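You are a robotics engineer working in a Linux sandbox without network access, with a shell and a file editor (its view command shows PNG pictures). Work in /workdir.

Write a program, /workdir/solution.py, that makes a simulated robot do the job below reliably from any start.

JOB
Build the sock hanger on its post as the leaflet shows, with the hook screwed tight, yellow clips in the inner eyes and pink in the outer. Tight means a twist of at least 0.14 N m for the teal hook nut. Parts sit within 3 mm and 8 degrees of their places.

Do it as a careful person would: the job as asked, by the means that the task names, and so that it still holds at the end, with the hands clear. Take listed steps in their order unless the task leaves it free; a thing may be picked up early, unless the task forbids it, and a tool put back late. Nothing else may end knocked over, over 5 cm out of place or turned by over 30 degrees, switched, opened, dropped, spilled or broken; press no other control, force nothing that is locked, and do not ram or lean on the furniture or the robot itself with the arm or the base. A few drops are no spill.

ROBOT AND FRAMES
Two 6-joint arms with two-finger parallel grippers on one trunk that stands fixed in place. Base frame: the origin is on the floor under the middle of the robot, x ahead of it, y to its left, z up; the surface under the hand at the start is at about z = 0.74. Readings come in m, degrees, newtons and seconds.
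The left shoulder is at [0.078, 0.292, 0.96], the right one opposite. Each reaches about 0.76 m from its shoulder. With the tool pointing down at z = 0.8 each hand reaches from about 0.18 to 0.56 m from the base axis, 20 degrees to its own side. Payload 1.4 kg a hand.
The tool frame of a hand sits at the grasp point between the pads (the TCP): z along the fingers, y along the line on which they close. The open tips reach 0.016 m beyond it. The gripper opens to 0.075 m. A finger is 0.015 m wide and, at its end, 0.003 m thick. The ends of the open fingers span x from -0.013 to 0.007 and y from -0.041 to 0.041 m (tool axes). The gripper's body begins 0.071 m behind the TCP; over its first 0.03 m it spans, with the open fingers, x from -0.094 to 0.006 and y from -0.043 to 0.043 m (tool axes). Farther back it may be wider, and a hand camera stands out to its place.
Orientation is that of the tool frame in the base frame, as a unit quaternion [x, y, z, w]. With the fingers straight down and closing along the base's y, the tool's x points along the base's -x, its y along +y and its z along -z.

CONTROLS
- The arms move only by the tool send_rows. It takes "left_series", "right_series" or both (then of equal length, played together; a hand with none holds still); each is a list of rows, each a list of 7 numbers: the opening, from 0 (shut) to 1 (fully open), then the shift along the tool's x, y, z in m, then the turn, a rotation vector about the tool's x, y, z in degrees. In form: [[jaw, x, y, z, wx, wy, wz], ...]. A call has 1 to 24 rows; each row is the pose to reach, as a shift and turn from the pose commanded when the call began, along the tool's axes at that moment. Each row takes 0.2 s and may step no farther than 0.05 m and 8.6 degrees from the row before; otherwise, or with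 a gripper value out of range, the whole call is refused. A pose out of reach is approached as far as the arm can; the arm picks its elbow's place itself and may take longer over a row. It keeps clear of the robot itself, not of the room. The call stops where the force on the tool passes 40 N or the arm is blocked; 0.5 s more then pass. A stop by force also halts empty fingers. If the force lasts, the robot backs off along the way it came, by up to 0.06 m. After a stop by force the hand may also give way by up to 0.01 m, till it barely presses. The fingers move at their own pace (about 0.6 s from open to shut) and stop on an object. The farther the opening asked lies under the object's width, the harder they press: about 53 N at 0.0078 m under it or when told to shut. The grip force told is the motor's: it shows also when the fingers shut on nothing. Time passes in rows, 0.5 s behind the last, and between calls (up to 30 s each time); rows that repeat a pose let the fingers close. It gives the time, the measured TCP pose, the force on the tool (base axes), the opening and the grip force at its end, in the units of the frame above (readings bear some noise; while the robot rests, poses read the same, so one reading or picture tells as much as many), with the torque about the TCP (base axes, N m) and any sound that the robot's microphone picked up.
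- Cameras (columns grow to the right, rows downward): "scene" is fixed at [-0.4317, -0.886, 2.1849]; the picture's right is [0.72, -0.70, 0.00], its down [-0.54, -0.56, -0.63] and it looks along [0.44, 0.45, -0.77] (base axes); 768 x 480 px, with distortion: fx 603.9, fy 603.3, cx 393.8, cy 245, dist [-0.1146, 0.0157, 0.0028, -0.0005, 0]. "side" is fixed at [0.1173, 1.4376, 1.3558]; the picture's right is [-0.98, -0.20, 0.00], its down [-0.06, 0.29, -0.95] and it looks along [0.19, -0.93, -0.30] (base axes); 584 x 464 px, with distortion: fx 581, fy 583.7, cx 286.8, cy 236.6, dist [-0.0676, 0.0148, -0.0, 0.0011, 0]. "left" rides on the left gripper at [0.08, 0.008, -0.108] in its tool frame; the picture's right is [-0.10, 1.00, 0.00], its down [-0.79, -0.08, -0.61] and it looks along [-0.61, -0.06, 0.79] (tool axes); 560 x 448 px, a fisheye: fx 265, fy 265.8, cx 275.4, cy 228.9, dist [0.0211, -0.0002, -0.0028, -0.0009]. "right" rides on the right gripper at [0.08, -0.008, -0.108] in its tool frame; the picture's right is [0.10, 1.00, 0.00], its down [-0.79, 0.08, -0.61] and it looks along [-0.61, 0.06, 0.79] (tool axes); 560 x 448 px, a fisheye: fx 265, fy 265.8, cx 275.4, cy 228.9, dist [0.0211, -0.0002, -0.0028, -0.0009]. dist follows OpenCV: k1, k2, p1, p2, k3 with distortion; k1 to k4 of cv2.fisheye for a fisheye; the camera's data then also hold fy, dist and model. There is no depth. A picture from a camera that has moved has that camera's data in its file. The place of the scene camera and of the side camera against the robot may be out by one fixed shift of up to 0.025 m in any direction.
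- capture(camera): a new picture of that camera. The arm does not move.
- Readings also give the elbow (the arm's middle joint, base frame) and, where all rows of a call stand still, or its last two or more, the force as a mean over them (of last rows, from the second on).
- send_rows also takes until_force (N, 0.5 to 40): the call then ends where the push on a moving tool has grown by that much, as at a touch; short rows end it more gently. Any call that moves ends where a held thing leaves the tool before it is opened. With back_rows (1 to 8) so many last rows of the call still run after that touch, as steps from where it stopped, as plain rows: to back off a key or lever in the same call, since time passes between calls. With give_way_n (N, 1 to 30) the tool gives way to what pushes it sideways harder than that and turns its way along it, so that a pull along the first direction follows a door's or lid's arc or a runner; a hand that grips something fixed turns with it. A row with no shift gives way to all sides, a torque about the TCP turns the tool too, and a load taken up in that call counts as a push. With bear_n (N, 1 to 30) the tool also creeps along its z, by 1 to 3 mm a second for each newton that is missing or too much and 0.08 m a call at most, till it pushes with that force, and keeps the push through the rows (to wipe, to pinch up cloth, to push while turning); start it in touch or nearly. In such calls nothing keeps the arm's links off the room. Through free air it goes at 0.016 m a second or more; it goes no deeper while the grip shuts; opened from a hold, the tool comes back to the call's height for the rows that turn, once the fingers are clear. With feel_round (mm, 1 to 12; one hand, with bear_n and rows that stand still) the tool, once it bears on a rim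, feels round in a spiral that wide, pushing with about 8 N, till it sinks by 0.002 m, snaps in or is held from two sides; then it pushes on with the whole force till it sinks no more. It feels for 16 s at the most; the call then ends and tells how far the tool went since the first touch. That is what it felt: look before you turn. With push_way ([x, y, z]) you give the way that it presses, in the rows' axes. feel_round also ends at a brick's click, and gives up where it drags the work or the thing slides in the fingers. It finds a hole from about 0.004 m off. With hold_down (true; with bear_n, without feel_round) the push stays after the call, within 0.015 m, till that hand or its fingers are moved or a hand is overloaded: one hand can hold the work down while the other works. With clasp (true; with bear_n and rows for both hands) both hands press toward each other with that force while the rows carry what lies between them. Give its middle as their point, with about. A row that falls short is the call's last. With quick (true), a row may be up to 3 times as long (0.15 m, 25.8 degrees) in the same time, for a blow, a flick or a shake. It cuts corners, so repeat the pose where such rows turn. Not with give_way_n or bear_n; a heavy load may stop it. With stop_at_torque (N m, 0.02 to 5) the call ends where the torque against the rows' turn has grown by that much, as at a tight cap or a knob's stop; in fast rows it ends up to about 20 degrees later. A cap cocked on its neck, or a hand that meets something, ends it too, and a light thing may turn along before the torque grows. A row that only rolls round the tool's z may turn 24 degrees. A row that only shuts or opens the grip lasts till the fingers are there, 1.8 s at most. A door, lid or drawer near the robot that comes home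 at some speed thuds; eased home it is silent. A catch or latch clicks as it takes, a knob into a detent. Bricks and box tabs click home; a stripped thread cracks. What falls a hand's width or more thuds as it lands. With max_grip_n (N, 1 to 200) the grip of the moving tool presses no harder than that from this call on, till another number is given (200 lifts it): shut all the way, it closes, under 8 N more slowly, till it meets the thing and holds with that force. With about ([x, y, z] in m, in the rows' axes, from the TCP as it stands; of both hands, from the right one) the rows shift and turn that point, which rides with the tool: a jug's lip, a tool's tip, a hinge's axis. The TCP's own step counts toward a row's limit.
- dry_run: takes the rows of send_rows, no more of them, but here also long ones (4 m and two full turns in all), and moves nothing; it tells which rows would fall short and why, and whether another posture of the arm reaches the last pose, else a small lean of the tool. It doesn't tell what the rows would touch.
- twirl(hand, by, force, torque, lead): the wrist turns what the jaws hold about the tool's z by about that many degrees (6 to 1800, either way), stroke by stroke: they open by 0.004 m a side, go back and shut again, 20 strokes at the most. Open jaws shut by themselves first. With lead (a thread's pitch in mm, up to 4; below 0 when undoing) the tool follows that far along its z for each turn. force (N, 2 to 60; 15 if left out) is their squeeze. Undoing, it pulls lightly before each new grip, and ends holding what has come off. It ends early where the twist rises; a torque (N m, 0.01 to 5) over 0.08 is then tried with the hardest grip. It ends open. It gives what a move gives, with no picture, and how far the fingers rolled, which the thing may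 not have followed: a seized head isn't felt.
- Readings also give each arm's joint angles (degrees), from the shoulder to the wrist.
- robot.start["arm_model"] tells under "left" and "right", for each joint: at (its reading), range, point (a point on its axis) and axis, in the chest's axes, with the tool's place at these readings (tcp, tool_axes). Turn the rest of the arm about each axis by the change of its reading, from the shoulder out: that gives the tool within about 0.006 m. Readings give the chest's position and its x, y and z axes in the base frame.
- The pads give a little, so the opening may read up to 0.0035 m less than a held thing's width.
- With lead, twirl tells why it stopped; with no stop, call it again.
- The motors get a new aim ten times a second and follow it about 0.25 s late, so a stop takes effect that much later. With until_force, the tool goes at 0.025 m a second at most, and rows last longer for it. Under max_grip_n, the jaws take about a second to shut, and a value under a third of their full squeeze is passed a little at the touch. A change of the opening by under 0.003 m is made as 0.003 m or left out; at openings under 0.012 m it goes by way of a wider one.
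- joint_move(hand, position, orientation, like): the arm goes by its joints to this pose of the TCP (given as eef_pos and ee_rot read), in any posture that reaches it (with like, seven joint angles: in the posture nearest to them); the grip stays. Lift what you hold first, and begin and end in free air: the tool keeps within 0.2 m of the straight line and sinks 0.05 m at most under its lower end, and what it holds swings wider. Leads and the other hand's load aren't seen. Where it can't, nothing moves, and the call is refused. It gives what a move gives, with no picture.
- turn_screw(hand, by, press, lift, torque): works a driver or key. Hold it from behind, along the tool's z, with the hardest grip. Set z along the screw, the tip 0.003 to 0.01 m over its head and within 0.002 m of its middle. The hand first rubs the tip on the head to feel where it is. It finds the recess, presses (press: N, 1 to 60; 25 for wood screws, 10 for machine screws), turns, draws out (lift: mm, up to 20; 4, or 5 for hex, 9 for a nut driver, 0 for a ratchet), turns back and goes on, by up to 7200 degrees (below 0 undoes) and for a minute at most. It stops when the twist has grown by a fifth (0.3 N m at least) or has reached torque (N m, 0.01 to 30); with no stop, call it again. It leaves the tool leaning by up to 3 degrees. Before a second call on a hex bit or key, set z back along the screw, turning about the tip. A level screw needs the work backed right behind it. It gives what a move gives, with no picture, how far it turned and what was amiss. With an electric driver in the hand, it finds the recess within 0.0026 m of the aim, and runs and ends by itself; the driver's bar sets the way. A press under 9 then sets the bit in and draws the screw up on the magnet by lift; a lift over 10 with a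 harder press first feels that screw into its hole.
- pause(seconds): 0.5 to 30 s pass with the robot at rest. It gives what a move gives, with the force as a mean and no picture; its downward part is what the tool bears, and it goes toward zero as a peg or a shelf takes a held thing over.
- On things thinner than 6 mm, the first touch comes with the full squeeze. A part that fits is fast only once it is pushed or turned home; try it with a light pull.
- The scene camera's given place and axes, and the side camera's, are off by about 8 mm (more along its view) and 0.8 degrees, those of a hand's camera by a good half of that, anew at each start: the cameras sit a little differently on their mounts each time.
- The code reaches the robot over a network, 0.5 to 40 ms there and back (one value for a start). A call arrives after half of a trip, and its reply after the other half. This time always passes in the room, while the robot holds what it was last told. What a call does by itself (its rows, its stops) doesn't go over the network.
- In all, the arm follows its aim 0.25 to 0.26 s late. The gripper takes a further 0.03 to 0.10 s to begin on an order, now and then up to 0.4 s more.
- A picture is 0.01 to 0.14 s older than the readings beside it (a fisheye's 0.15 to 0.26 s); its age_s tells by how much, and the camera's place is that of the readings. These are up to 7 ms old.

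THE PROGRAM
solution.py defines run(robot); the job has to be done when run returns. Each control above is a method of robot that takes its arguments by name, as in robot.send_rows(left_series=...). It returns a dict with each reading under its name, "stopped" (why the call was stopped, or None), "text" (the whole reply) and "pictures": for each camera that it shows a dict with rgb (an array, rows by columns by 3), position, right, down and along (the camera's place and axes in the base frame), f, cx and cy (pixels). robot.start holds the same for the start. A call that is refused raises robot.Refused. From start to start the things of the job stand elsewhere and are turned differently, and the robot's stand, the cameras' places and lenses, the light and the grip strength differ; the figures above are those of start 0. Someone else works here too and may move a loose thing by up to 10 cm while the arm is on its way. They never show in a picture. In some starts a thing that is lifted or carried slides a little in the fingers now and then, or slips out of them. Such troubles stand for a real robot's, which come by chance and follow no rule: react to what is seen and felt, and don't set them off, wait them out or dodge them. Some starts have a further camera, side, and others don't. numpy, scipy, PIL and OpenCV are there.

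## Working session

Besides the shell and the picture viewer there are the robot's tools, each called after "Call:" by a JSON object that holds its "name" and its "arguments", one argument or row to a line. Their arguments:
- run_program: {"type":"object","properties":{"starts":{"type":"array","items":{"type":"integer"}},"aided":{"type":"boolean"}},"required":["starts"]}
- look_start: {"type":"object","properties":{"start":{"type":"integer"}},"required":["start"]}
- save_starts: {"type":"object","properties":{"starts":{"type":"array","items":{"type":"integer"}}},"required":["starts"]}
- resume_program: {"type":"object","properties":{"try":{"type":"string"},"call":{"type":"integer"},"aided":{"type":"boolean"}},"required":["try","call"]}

Start 0 reads:
t: 0.0
left_eef_pos: [0.2854, 0.1779, 1.0251]
left_ee_rot: [0.002, 1.0, 0.003, 0.007]
left_contact_force: [0.7, -1.1, 0.2]
left_torque: [-0.03, 0.01, 0.01]
left_width: 0.0749
left_grip_force: 0.1
left_joint angles: [24.8, 5.4, 0.0, 88.5, 85.5, 90.6, 24.5]
left_elbow: [0.1011, 0.2808, 1.223]
right_eef_pos: [0.3679, -0.4875, 0.8863]
right_ee_rot: [0.002, 1.0, -0.01, 0.004]
right_contact_force: [0.3, -0.6, -0.8]
right_torque: [-0.03, 0.03, -0.01]
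right_width: 0.0749
right_grip_force: 0.1
right_joint angles: [-27.7, 29.5, 0.0, 88.6, 60.8, 90.8, -27.5]
right_elbow: [0.193, -0.37, 1.19]
chest position: [-0.0001, 0.0, 0.96]
chest axes: [[1.0, 0.0, 0.0], [0.0, 1.0, 0.0], [0.0, 0.0, 1.0]]
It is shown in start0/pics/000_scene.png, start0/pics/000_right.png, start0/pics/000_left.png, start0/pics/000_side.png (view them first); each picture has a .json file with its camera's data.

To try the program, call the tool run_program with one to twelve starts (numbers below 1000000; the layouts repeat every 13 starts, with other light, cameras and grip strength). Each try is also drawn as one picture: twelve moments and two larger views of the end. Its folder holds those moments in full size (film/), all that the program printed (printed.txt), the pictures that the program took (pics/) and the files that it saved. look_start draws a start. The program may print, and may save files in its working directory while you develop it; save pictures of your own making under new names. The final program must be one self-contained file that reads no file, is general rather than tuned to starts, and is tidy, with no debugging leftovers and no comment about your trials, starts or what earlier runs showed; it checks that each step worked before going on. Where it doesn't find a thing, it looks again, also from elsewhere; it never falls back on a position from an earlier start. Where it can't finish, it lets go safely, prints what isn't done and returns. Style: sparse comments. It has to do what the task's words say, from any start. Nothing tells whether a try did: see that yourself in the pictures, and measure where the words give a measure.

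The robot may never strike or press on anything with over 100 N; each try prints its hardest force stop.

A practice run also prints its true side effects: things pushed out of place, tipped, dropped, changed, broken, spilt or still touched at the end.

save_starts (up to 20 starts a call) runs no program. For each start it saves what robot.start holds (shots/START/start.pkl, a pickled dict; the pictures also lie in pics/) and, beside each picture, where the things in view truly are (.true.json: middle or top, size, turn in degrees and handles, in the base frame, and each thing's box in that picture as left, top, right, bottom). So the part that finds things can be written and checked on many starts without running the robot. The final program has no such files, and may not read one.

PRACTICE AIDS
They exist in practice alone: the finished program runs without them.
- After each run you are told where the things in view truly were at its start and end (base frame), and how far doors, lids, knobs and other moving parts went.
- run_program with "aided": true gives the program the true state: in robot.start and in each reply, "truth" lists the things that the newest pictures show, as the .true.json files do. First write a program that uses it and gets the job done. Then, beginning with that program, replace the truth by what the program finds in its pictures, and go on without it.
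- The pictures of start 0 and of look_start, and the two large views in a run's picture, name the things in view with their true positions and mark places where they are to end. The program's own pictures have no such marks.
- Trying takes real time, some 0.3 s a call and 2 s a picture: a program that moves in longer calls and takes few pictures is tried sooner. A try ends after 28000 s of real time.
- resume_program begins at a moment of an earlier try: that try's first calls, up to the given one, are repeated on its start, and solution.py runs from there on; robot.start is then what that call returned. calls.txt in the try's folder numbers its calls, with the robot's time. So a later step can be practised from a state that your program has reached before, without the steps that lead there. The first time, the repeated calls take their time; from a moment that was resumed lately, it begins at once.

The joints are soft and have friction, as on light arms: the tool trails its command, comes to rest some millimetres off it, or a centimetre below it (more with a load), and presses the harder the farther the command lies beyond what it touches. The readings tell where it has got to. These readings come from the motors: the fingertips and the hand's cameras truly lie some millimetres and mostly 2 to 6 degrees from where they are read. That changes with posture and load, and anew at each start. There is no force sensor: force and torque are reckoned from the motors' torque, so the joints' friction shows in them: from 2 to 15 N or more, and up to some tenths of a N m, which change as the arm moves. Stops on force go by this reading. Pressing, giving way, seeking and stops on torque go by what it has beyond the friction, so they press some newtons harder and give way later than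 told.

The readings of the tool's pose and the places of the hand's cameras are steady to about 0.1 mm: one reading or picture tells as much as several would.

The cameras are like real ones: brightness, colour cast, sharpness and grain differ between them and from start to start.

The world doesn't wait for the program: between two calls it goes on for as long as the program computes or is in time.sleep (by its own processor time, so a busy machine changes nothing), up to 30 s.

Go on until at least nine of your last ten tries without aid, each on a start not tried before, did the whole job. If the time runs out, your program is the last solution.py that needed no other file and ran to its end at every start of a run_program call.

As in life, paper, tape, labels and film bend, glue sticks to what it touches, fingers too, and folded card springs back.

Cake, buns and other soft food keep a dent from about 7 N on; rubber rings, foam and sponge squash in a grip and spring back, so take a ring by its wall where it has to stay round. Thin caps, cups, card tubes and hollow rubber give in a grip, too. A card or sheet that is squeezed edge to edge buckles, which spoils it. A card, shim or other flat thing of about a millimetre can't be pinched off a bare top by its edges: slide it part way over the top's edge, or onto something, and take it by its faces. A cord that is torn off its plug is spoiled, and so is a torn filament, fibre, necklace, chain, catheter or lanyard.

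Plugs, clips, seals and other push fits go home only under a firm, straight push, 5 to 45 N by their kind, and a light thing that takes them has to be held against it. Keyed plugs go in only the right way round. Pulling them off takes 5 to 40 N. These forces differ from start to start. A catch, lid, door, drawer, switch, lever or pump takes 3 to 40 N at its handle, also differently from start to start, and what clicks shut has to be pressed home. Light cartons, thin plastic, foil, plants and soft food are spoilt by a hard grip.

```bash
cd /workdir; ls -laR . | head -100; nproc; free -g; python3 -c "import cv2, scipy, numpy; print(cv2.__version__, scipy.__version__, numpy.__version__)"; pip list 2>/dev/null
```

```text
.:
total 16
drwxr-xr-x  4 agent agent 4096 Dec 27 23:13 .
drwxr-xr-x 22 root  root  4096 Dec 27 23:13 ..
drwxr-xr-x  2 agent agent 4096 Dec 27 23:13 pics
drwxr-xr-x  3 agent agent 4096 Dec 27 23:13 start0

./pics:
total 8
drwxr-xr-x 2 agent agent 4096 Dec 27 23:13 .
drwxr-xr-x 4 agent agent 4096 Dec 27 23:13 ..

./start0:
total 12
drwxr-xr-x 3 agent agent 4096 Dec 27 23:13 .
drwxr-xr-x 4 agent agent 4096 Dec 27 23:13 ..
drwxr-xr-x 2 agent agent 4096 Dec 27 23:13 pics

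./start0/pics:
total 1764
drwxr-xr-x 2 agent agent   4096 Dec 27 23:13 .
drwxr-xr-x 3 agent agent   4096 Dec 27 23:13 ..
-rw-r--r-- 1 agent agent    276 Jan  1  1970 000_left.json
-rw-r--r-- 1 agent agent 374860 Jan  1  1970 000_left.png
-rw-r--r-- 1 agent agent    275 Jan  1  1970 000_right.json
-rw-r--r-- 1 agent agent 401221 Jan  1  1970 000_right.png
-rw-r--r-- 1 agent agent    278 Jan  1  1970 000_scene.json
-rw-r--r-- 1 agent agent 601448 Jan  1  1970 000_scene.png
-rw-r--r-- 1 agent agent    275 Jan  1  1970 000_side.json
-rw-r--r-- 1 agent agent 399918 Jan  1  1970 000_side.png
2
               total        used        free      shared  buff/cache   available
Mem:               3           0           3           0           0           3
Swap:              0           0           0
4.12.0 1.16.1 2.3.5
```

View /workdir/start0/pics/000_scene.png

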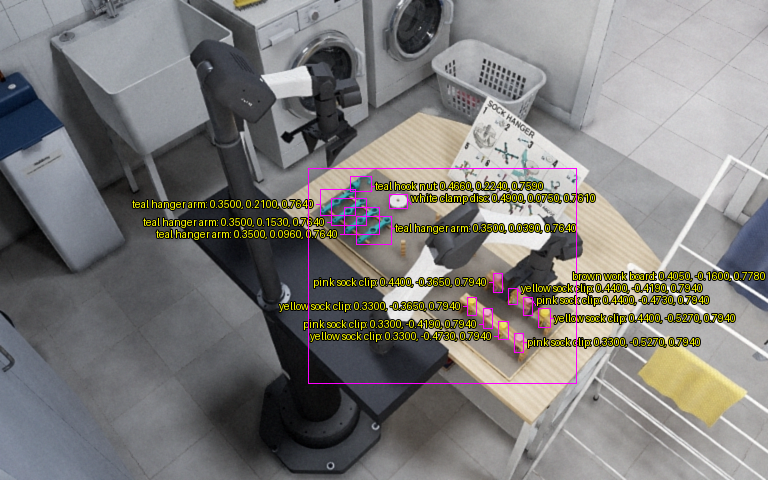

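View /workdir/start0/pics/000_right.png

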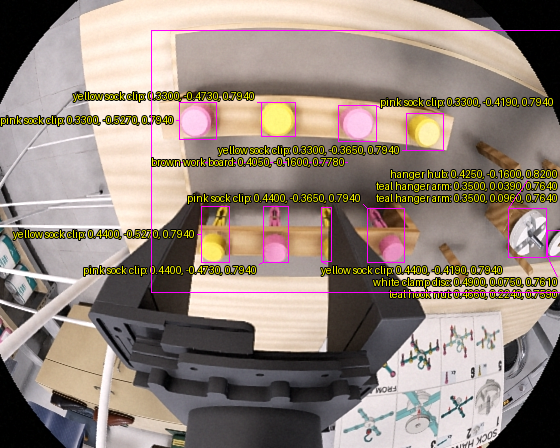

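View /workdir/start0/pics/000_left.png

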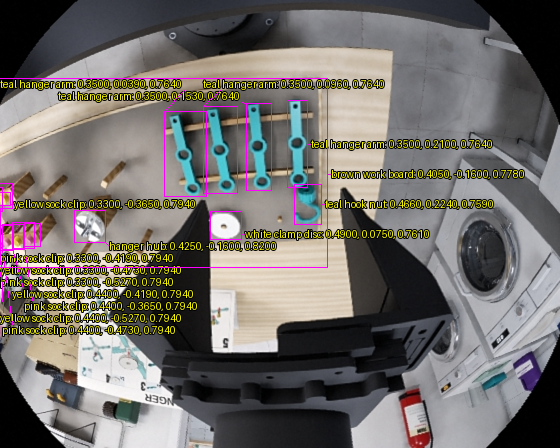

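View /workdir/start0/pics/000_side.png

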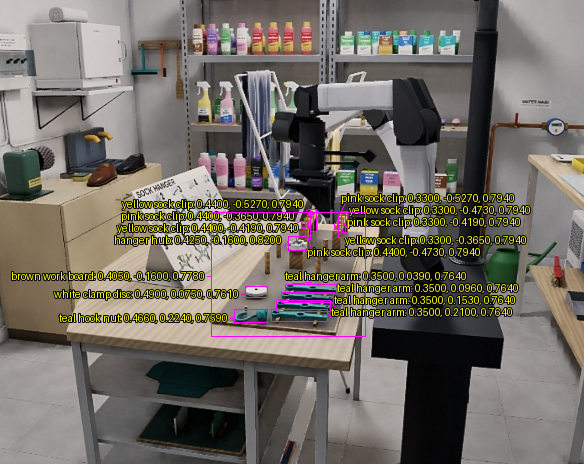

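Call:
{"name": "save_starts", "arguments": {
  "starts": [0,1,2,3,4,5,6,7,8,9,10,11,12]
}}

```text
shots/0: start.pkl, pics/000_scene.true.json, pics/000_right.true.json, pics/000_left.true.json, pics/000_side.true.json
shots/1: start.pkl, pics/000_scene.true.json, pics/000_right.true.json, pics/000_left.true.json, pics/000_side.true.json
shots/2: start.pkl, pics/000_scene.true.json, pics/000_right.true.json, pics/000_left.true.json, pics/000_side.true.json
shots/3: start.pkl, pics/000_scene.true.json, pics/000_right.true.json, pics/000_left.true.json, pics/000_side.true.json
shots/4: start.pkl, pics/000_scene.true.json, pics/000_right.true.json, pics/000_left.true.json, pics/000_side.true.json
shots/5: start.pkl, pics/000_scene.true.json, pics/000_right.true.json, pics/000_left.true.json, pics/000_side.true.json
shots/6: start.pkl, pics/000_scene.true.json, pics/000_right.true.json, pics/000_left.true.json, pics/000_side.true.json
shots/7: start.pkl, pics/000_scene.true.json, pics/000_right.true.json, pics/000_left.true.json, pics/000_side.true.json
shots/8: start.pkl, pics/000_scene.true.json, pics/000_right.true.json, pics/000_left.true.json, pics/000_side.true.json
shots/9: start.pkl, pics/000_scene.true.json, pics/000_right.true.json, pics/000_left.true.json, pics/000_side.true.json
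shots/10: start.pkl, pics/000_scene.true.json, pics/000_right.true.json, pics/000_left.true.json, pics/000_side.true.json
shots/11: start.pkl, pics/000_scene.true.json, pics/000_right.true.json, pics/000_left.true.json, pics/000_side.true.json
shots/12: start.pkl, pics/000_scene.true.json, pics/000_right.true.json, pics/000_left.true.json, pics/000_side.true.json
```

```bash
cd /workdir; cat start0/pics/*.json; ls -R shots | head -40
```

```text
{"position": [0.2045, 0.1861, 1.1315], "right": [0.1001, 0.995, 0.0051], "down": [0.7791, -0.0816, 0.6216], "along": [0.6189, -0.0582, -0.7833], "f": 265.0, "cx": 275.4, "cy": 228.9, "fy": 265.8, "dist": [0.0211, -0.0002, -0.0028, -0.0009], "model": "fisheye", "age_s": 0.204}{"position": [0.2869, -0.4925, 0.9931], "right": [-0.0948, 0.9952, -0.024], "down": [0.782, 0.0893, 0.6168], "along": [0.616, 0.0397, -0.7867], "f": 265.0, "cx": 275.4, "cy": 228.9, "fy": 265.8, "dist": [0.0211, -0.0002, -0.0028, -0.0009], "model": "fisheye", "age_s": 0.243}{"position": [-0.4317, -0.886, 2.1849], "right": [0.7164, -0.6977, 0.0], "down": [-0.5405, -0.5551, -0.6322], "along": [0.4411, 0.4529, -0.7748], "f": 603.9, "cx": 393.8, "cy": 245.0, "fy": 603.3, "dist": [-0.1146, 0.0157, 0.0028, -0.0005, 0], "model": "radial", "age_s": 0.093}{"position": [0.1173, 1.4376, 1.3558], "right": [-0.9791, -0.2034, 0.0], "down": [-0.0606, 0.2915, -0.9547], "along": [0.1942, -0.9347, -0.2977], "f": 581.0, "cx": 286.8, "cy": 236.6, "fy": 583.7, "dist": [-0.0676, 0.0148, -0.0, 0.0011, 0], "model": "radial", "age_s": 0.065}shots:
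0
1
10
11
12
2
3
4
5
6
7
8
9

shots/0:
pics
start.pkl

shots/0/pics:
000_left.json
000_left.png
000_left.true.json
000_right.json
000_right.png
000_right.true.json
000_scene.json
000_scene.png
000_scene.true.json
000_side.json
000_side.png
000_side.true.json

shots/1:
pics
start.pkl

shots/1/pics:
000_left.json
000_left.png
```

```bash
cd /workdir; cat shots/0/pics/000_left.true.json; echo; cat shots/0/pics/000_scene.true.json; python3 -c "
import pickle
s=pickle.load(open('shots/0/start.pkl','rb'))
for k,v in s.items():
    if k=='pictures':
        for c,p in v.items(): print(c,{a:(b if a!='rgb' else b.shape) for a,b in p.items()})
    else: print(k,repr(v))
"
```

```text
{"time_s": 0.0, "things": [{"name": "teal hanger arm", "centre": [0.35, 0.21, 0.764], "size": [0.135, 0.026, 0.01], "yaw": 0.0, "tilt": 0, "foot_top_z": [0.759, 0.769], "box": [287, 100, 307, 187]}, {"name": "yellow sock clip", "centre": [0.33, -0.365, 0.794], "size": [0.022, 0.022, 0.074], "yaw": -90.0, "tilt": 0, "foot_top_z": [0.757, 0.831], "box": [-2, 192, 10, 205]}, {"name": "pink sock clip", "centre": [0.33, -0.419, 0.794], "size": [0.022, 0.022, 0.074], "yaw": -90.0, "tilt": 0, "foot_top_z": [0.757, 0.831], "box": [-12, 183, 12, 208]}, {"name": "teal hanger arm", "centre": [0.35, 0.153, 0.764], "size": [0.135, 0.026, 0.01], "yaw": 0.0, "tilt": 0, "foot_top_z": [0.759, 0.769], "box": [246, 103, 271, 190]}, {"name": "yellow sock clip", "centre": [0.33, -0.473, 0.794], "size": [0.022, 0.022, 0.074], "yaw": -90.0, "tilt": 0, "foot_top_z": [0.757, 0.831], "box": [-21, 187, 2, 211]}, {"name": "pink sock clip", "centre": [0.33, -0.527, 0.794], "size": [0.022, 0.022, 0.074], "yaw": -90.0, "tilt": 0, "foot_top_z": [0.757, 0.831], "box": [-29, 191, -7, 214]}, {"name": "teal hanger arm", "centre": [0.35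, 0.096, 0.764], "size": [0.135, 0.026, 0.01], "yaw": 0.0, "tilt": 0, "foot_top_z": [0.759, 0.769], "box": [203, 106, 237, 193]}, {"name": "yellow sock clip", "centre": [0.44, -0.419, 0.794], "size": [0.022, 0.022, 0.074], "yaw": -90.0, "tilt": 0, "foot_top_z": [0.757, 0.831], "box": [12, 222, 34, 248]}, {"name": "pink sock clip", "centre": [0.44, -0.365, 0.794], "size": [0.022, 0.022, 0.074], "yaw": -90.0, "tilt": 0, "foot_top_z": [0.757, 0.831], "box": [24, 223, 40, 246]}, {"name": "teal hanger arm", "centre": [0.35, 0.039, 0.764], "size": [0.135, 0.026, 0.01], "yaw": 0.0, "tilt": 0, "foot_top_z": [0.759, 0.769], "box": [164, 111, 206, 196]}, {"name": "yellow sock clip", "centre": [0.44, -0.527, 0.794], "size": [0.022, 0.022, 0.074], "yaw": -90.0, "tilt": 0, "foot_top_z": [0.757, 0.831], "box": [-7, 225, 13, 250]}, {"name": "pink sock clip", "centre": [0.44, -0.473, 0.794], "size": [0.022, 0.022, 0.074], "yaw": -90.0, "tilt": 0, "foot_top_z": [0.757, 0.831], "box": [2, 224, 23, 249]}, {"name": "white clamp disc", "centre": [0.49, 0.075, 0.761], "size": [0.054, 0.057, 0.008], "yaw": -90.0, "tilt": 0, "foot_top_z": [0.757, 0.765], "box": [210, 211, 241, 239]}, {"name": "teal hook nut", "centre": [0.466, 0.224, 0.759], "size": [0.049, 0.028, 0.081], "yaw": 94.0, "tilt": 100, "foot_top_z": [0.737, 0.781], "box": [294, 184, 321, 224]}, {"name": "hanger hub", "centre": [0.425, -0.16, 0.82], "size": [0.058, 0.058, 0.054], "yaw": -90.0, "tilt": 0, "foot_top_z": [0.793, 0.847], "box": [74, 210, 105, 242]}, {"name": "brown work board", "centre": [0.405, -0.16, 0.778], "size": [0.82, 0.3, 0.077], "yaw": -90.0, "tilt": 0, "foot_top_z": [0.74, 0.817], "box": [-30, 78, 327, 267]}]}
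{"time_s": 0.0, "things": [{"name": "teal hanger arm", "centre": [0.35, 0.21, 0.764], "size": [0.135, 0.026, 0.01], "yaw": 0.0, "tilt": 0, "foot_top_z": [0.759, 0.769], "box": [320, 189, 355, 215]}, {"name": "yellow sock clip", "centre": [0.33, -0.365, 0.794], "size": [0.022, 0.022, 0.074], "yaw": -90.0, "tilt": 0, "foot_top_z": [0.757, 0.831], "box": [467, 297, 476, 315]}, {"name": "pink sock clip", "centre": [0.33, -0.419, 0.794], "size": [0.022, 0.022, 0.074], "yaw": -90.0, "tilt": 0, "foot_top_z": [0.757, 0.831], "box": [483, 308, 492, 328]}, {"name": "teal hanger arm", "centre": [0.35, 0.153, 0.764], "size": [0.135, 0.026, 0.01], "yaw": 0.0, "tilt": 0, "foot_top_z": [0.759, 0.769], "box": [331, 198, 366, 225]}, {"name": "yellow sock clip", "centre": [0.33, -0.473, 0.794], "size": [0.022, 0.022, 0.074], "yaw": -90.0, "tilt": 0, "foot_top_z": [0.757, 0.831], "box": [498, 321, 508, 339]}, {"name": "pink sock clip", "centre": [0.33, -0.527, 0.794], "size": [0.022, 0.022, 0.074], "yaw": -90.0, "tilt": 0, "foot_top_z": [0.757, 0.831], "box": [514, 333, 523, 352]}, {"name": "teal hanger arm", "centre": [0.35, 0.096, 0.764], "size": [0.135, 0.026, 0.01], "yaw": 0.0, "tilt": 0, "foot_top_z": [0.759, 0.769], "box": [344, 207, 379, 234]}, {"name": "yellow sock clip", "centre": [0.44, -0.419, 0.794], "size": [0.022, 0.022, 0.074], "yaw": -90.0, "tilt": 0, "foot_top_z": [0.757, 0.831], "box": [508, 288, 517, 304]}, {"name": "pink sock clip", "centre": [0.44, -0.365, 0.794], "size": [0.022, 0.022, 0.074], "yaw": -90.0, "tilt": 0, "foot_top_z": [0.757, 0.831], "box": [493, 273, 502, 292]}, {"name": "teal hanger arm", "centre": [0.35, 0.039, 0.764], "size": [0.135, 0.026, 0.01], "yaw": 0.0, "tilt": 0, "foot_top_z": [0.759, 0.769], "box": [356, 216, 391, 244]}, {"name": "yellow sock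 clip", "centre": [0.44, -0.527, 0.794], "size": [0.022, 0.022, 0.074], "yaw": -90.0, "tilt": 0, "foot_top_z": [0.757, 0.831], "box": [538, 308, 550, 327]}, {"name": "pink sock clip", "centre": [0.44, -0.473, 0.794], "size": [0.022, 0.022, 0.074], "yaw": -90.0, "tilt": 0, "foot_top_z": [0.757, 0.831], "box": [523, 297, 532, 315]}, {"name": "white clamp disc", "centre": [0.49, 0.075, 0.761], "size": [0.054, 0.057, 0.008], "yaw": -90.0, "tilt": 0, "foot_top_z": [0.757, 0.765], "box": [389, 194, 407, 208]}, {"name": "teal hook nut", "centre": [0.466, 0.224, 0.759], "size": [0.049, 0.028, 0.081], "yaw": 94.0, "tilt": 100, "foot_top_z": [0.737, 0.781], "box": [350, 176, 371, 191]}, {"name": "hanger hub", "centre": [0.425, -0.16, 0.82], "size": [0.058, 0.058, 0.054], "yaw": -90.0, "tilt": 0, "foot_top_z": [0.793, 0.847]}, {"name": "brown work board", "centre": [0.405, -0.16, 0.778], "size": [0.82, 0.3, 0.077], "yaw": -90.0, "tilt": 0, "foot_top_z": [0.74, 0.817], "box": [308, 168, 576, 383]}]}stopped None
text 't: 0.0\nleft_eef_pos: [0.2854, 0.1779, 1.0251]\nleft_ee_rot: [0.002, 1.0, 0.003, 0.007]\nleft_contact_force: [0.7, -1.1, 0.2]\nleft_torque: [-0.03, 0.01, 0.01]\nleft_width: 0.0749\nleft_grip_force: 0.1\nleft_joint angles: [24.8, 5.4, 0.0, 88.5, 85.5, 90.6, 24.5]\nleft_elbow: [0.1011, 0.2808, 1.223]\nright_eef_pos: [0.3679, -0.4875, 0.8863]\nright_ee_rot: [0.002, 1.0, -0.01, 0.004]\nright_contact_force: [0.3, -0.6, -0.8]\nright_torque: [-0.03, 0.03, -0.01]\nright_width: 0.0749\nright_grip_force: 0.1\nright_joint angles: [-27.7, 29.5, 0.0, 88.6, 60.8, 90.8, -27.5]\nright_elbow: [0.193, -0.37, 1.19]\nchest position: [-0.0001, 0.0, 0.96]\nchest axes: [[1.0, 0.0, 0.0], [0.0, 1.0, 0.0], [0.0, 0.0, 1.0]]'
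t 0.0
left_eef_pos [0.2854, 0.1779, 1.0251]
left_ee_rot [0.002, 1.0, 0.003, 0.007]
left_contact_force [0.7, -1.1, 0.2]
left_torque [-0.03, 0.01, 0.01]
left_width 0.0749
left_grip_force 0.1
left_joint angles [24.8, 5.4, 0.0, 88.5, 85.5, 90.6, 24.5]
left_elbow [0.1011, 0.2808, 1.223]
right_eef_pos [0.3679, -0.4875, 0.8863]
right_ee_rot [0.002, 1.0, -0.01, 0.004]
right_contact_force [0.3, -0.6, -0.8]
right_torque [-0.03, 0.03, -0.01]
right_width 0.0749
right_grip_force 0.1
right_joint angles [-27.7, 29.5, 0.0, 88.6, 60.8, 90.8, -27.5]
right_elbow [0.193, -0.37, 1.19]
chest position [-0.0001, 0.0, 0.96]
chest axes [[1.0, 0.0, 0.0], [0.0, 1.0, 0.0], [0.0, 0.0, 1.0]]
scene {'position': array([-0.4317, -0.886 ,  2.1849]), 'right': array([ 0.7164, -0.6977,  0.    ]), 'down': array([-0.5405, -0.5551, -0.6322]), 'along': array([ 0.4411,  0.4529, -0.7748]), 'f': 603.9, 'cx': 393.8, 'cy': 245.0, 'fy': 603.3, 'dist': array([-0.1146,  0.0157,  0.0028, -0.0005,  0.    ]), 'model': 'radial', 'age_s': 0.093, 'rgb': (480, 768, 3)}
right {'position': array([ 0.2869, -0.4925,  0.9931]), 'right': array([-0.0948,  0.9952, -0.024 ]), 'down': array([0.782 , 0.0893, 0.6168]), 'along': array([ 0.616 ,  0.0397, -0.7867]), 'f': 265.0, 'cx': 275.4, 'cy': 228.9, 'fy': 265.8, 'dist': array([ 0.0211, -0.0002, -0.0028, -0.0009]), 'model': 'fisheye', 'age_s': 0.243, 'rgb': (448, 560, 3)}
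left {'position': array([0.2045, 0.1861, 1.1315]), 'right': array([0.1001, 0.995 , 0.0051]), 'down': array([ 0.7791, -0.0816,  0.6216]), 'along': array([ 0.6189, -0.0582, -0.7833]), 'f': 265.0, 'cx': 275.4, 'cy': 228.9, 'fy': 265.8, 'dist': array([ 0.0211, -0.0002, -0.0028, -0.0009]), 'model': 'fisheye', 'age_s': 0.204, 'rgb': (448, 560, 3)}
side {'position': array([0.1173, 1.4376, 1.3558]), 'right': array([-0.9791, -0.2034,  0.    ]), 'down': array([-0.0606,  0.2915, -0.9547]), 'along': array([ 0.1942, -0.9347, -0.2977]), 'f': 581.0, 'cx': 286.8, 'cy': 236.6, 'fy': 583.7, 'dist': array([-0.0676,  0.0148, -0.    ,  0.0011,  0.    ]), 'model': 'radial', 'age_s': 0.065, 'rgb': (464, 584, 3)}
arm_model {'left': {'at': [24.79, 5.42, 0.0, 88.49, 85.53, 90.63, 24.54], 'range': [[-148.0, 173.0], [-88.0, 118.0], [0.0, 0.0], [2.0, 175.0], [-88.0, 88.0], [2.0, 178.0], [-118.0, 118.0]], 'point': [[0.06, 0.3, -0.0409], [0.0781, 0.2916, 0.0], [0.0781, 0.2916, 0.0], [0.1008, 0.2811, 0.2628], [0.3264, 0.1769, 0.306], [0.3629, 0.1601, 0.2324], [0.3276, 0.1769, 0.1967]], 'axis': [[0.0, 0.0, -1.0], [0.4193, 0.9079, 0.0], [0.0, 0.0, 0.0], [0.4193, 0.9079, 0.0], [0.4193, 0.9079, 0.0], [0.9078, -0.4193, 0.0098], [-0.0135, -0.0058, 0.9999]], 'slides': [False, False, False, False, False, False, False], 'tcp': [0.2853, 0.1778, 0.0651], 'tool_axes': [[-0.9999, 0.0043, -0.0135], [0.0042, 1.0, 0.0058], [0.0135, 0.0058, -0.9999]]}, 'right': {'at': [-27.72, 29.53, 0.0, 88.62, 60.79, 90.84, -27.49], 'range': [[-148.0, 173.0], [-88.0, 118.0], [0.0, 0.0], [2.0, 175.0], [-88.0, 88.0], [2.0, 178.0], [-118.0, 118.0]], 'point': [[0.06, -0.3, -0.0409], [0.0777, -0.3093, 0.0], [0.0777, -0.3093, 0.0], [0.1929, -0.3698, 0.2297], [0.4092, -0.4835, 0.167], [0.4453, -0.5025, 0.0937], [0.4107, -0.4849, 0.0577]], 'axis':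 [[0.0, 0.0, 1.0], [0.4651, 0.8852, 0.0], [0.0, 0.0, 0.0], [0.4651, 0.8852, 0.0], [0.4651, 0.8852, 0.0], [-0.8851, 0.4651, -0.0184], [0.0094, -0.0215, -0.9997]], 'slides': [False, False, False, False, False, False, False], 'tcp': [0.368, -0.4875, -0.0737], 'tool_axes': [[-0.9999, 0.0041, -0.0095], [0.0043, 0.9998, -0.0215], [0.0094, -0.0215, -0.9997]]}}
```

```bash
cd /workdir; mkdir -p v; python3 -c "
import cv2
for n,box,s in [('scene',(300,80,620,400),4),('left',(0,60,360,420),3),('right',(140,60,560,448),3),('side',(130,170,390,350),5)]:
    im=cv2.imread(f'shots/0/pics/000_{n}.png')
    c=im[box[1]:box[3],box[0]:box[2]]
    cv2.imwrite(f'v/{n}.png',cv2.resize(c,None,fx=s,fy=s,interpolation=cv2.INTER_CUBIC))
"
```

```text
(no output)
```

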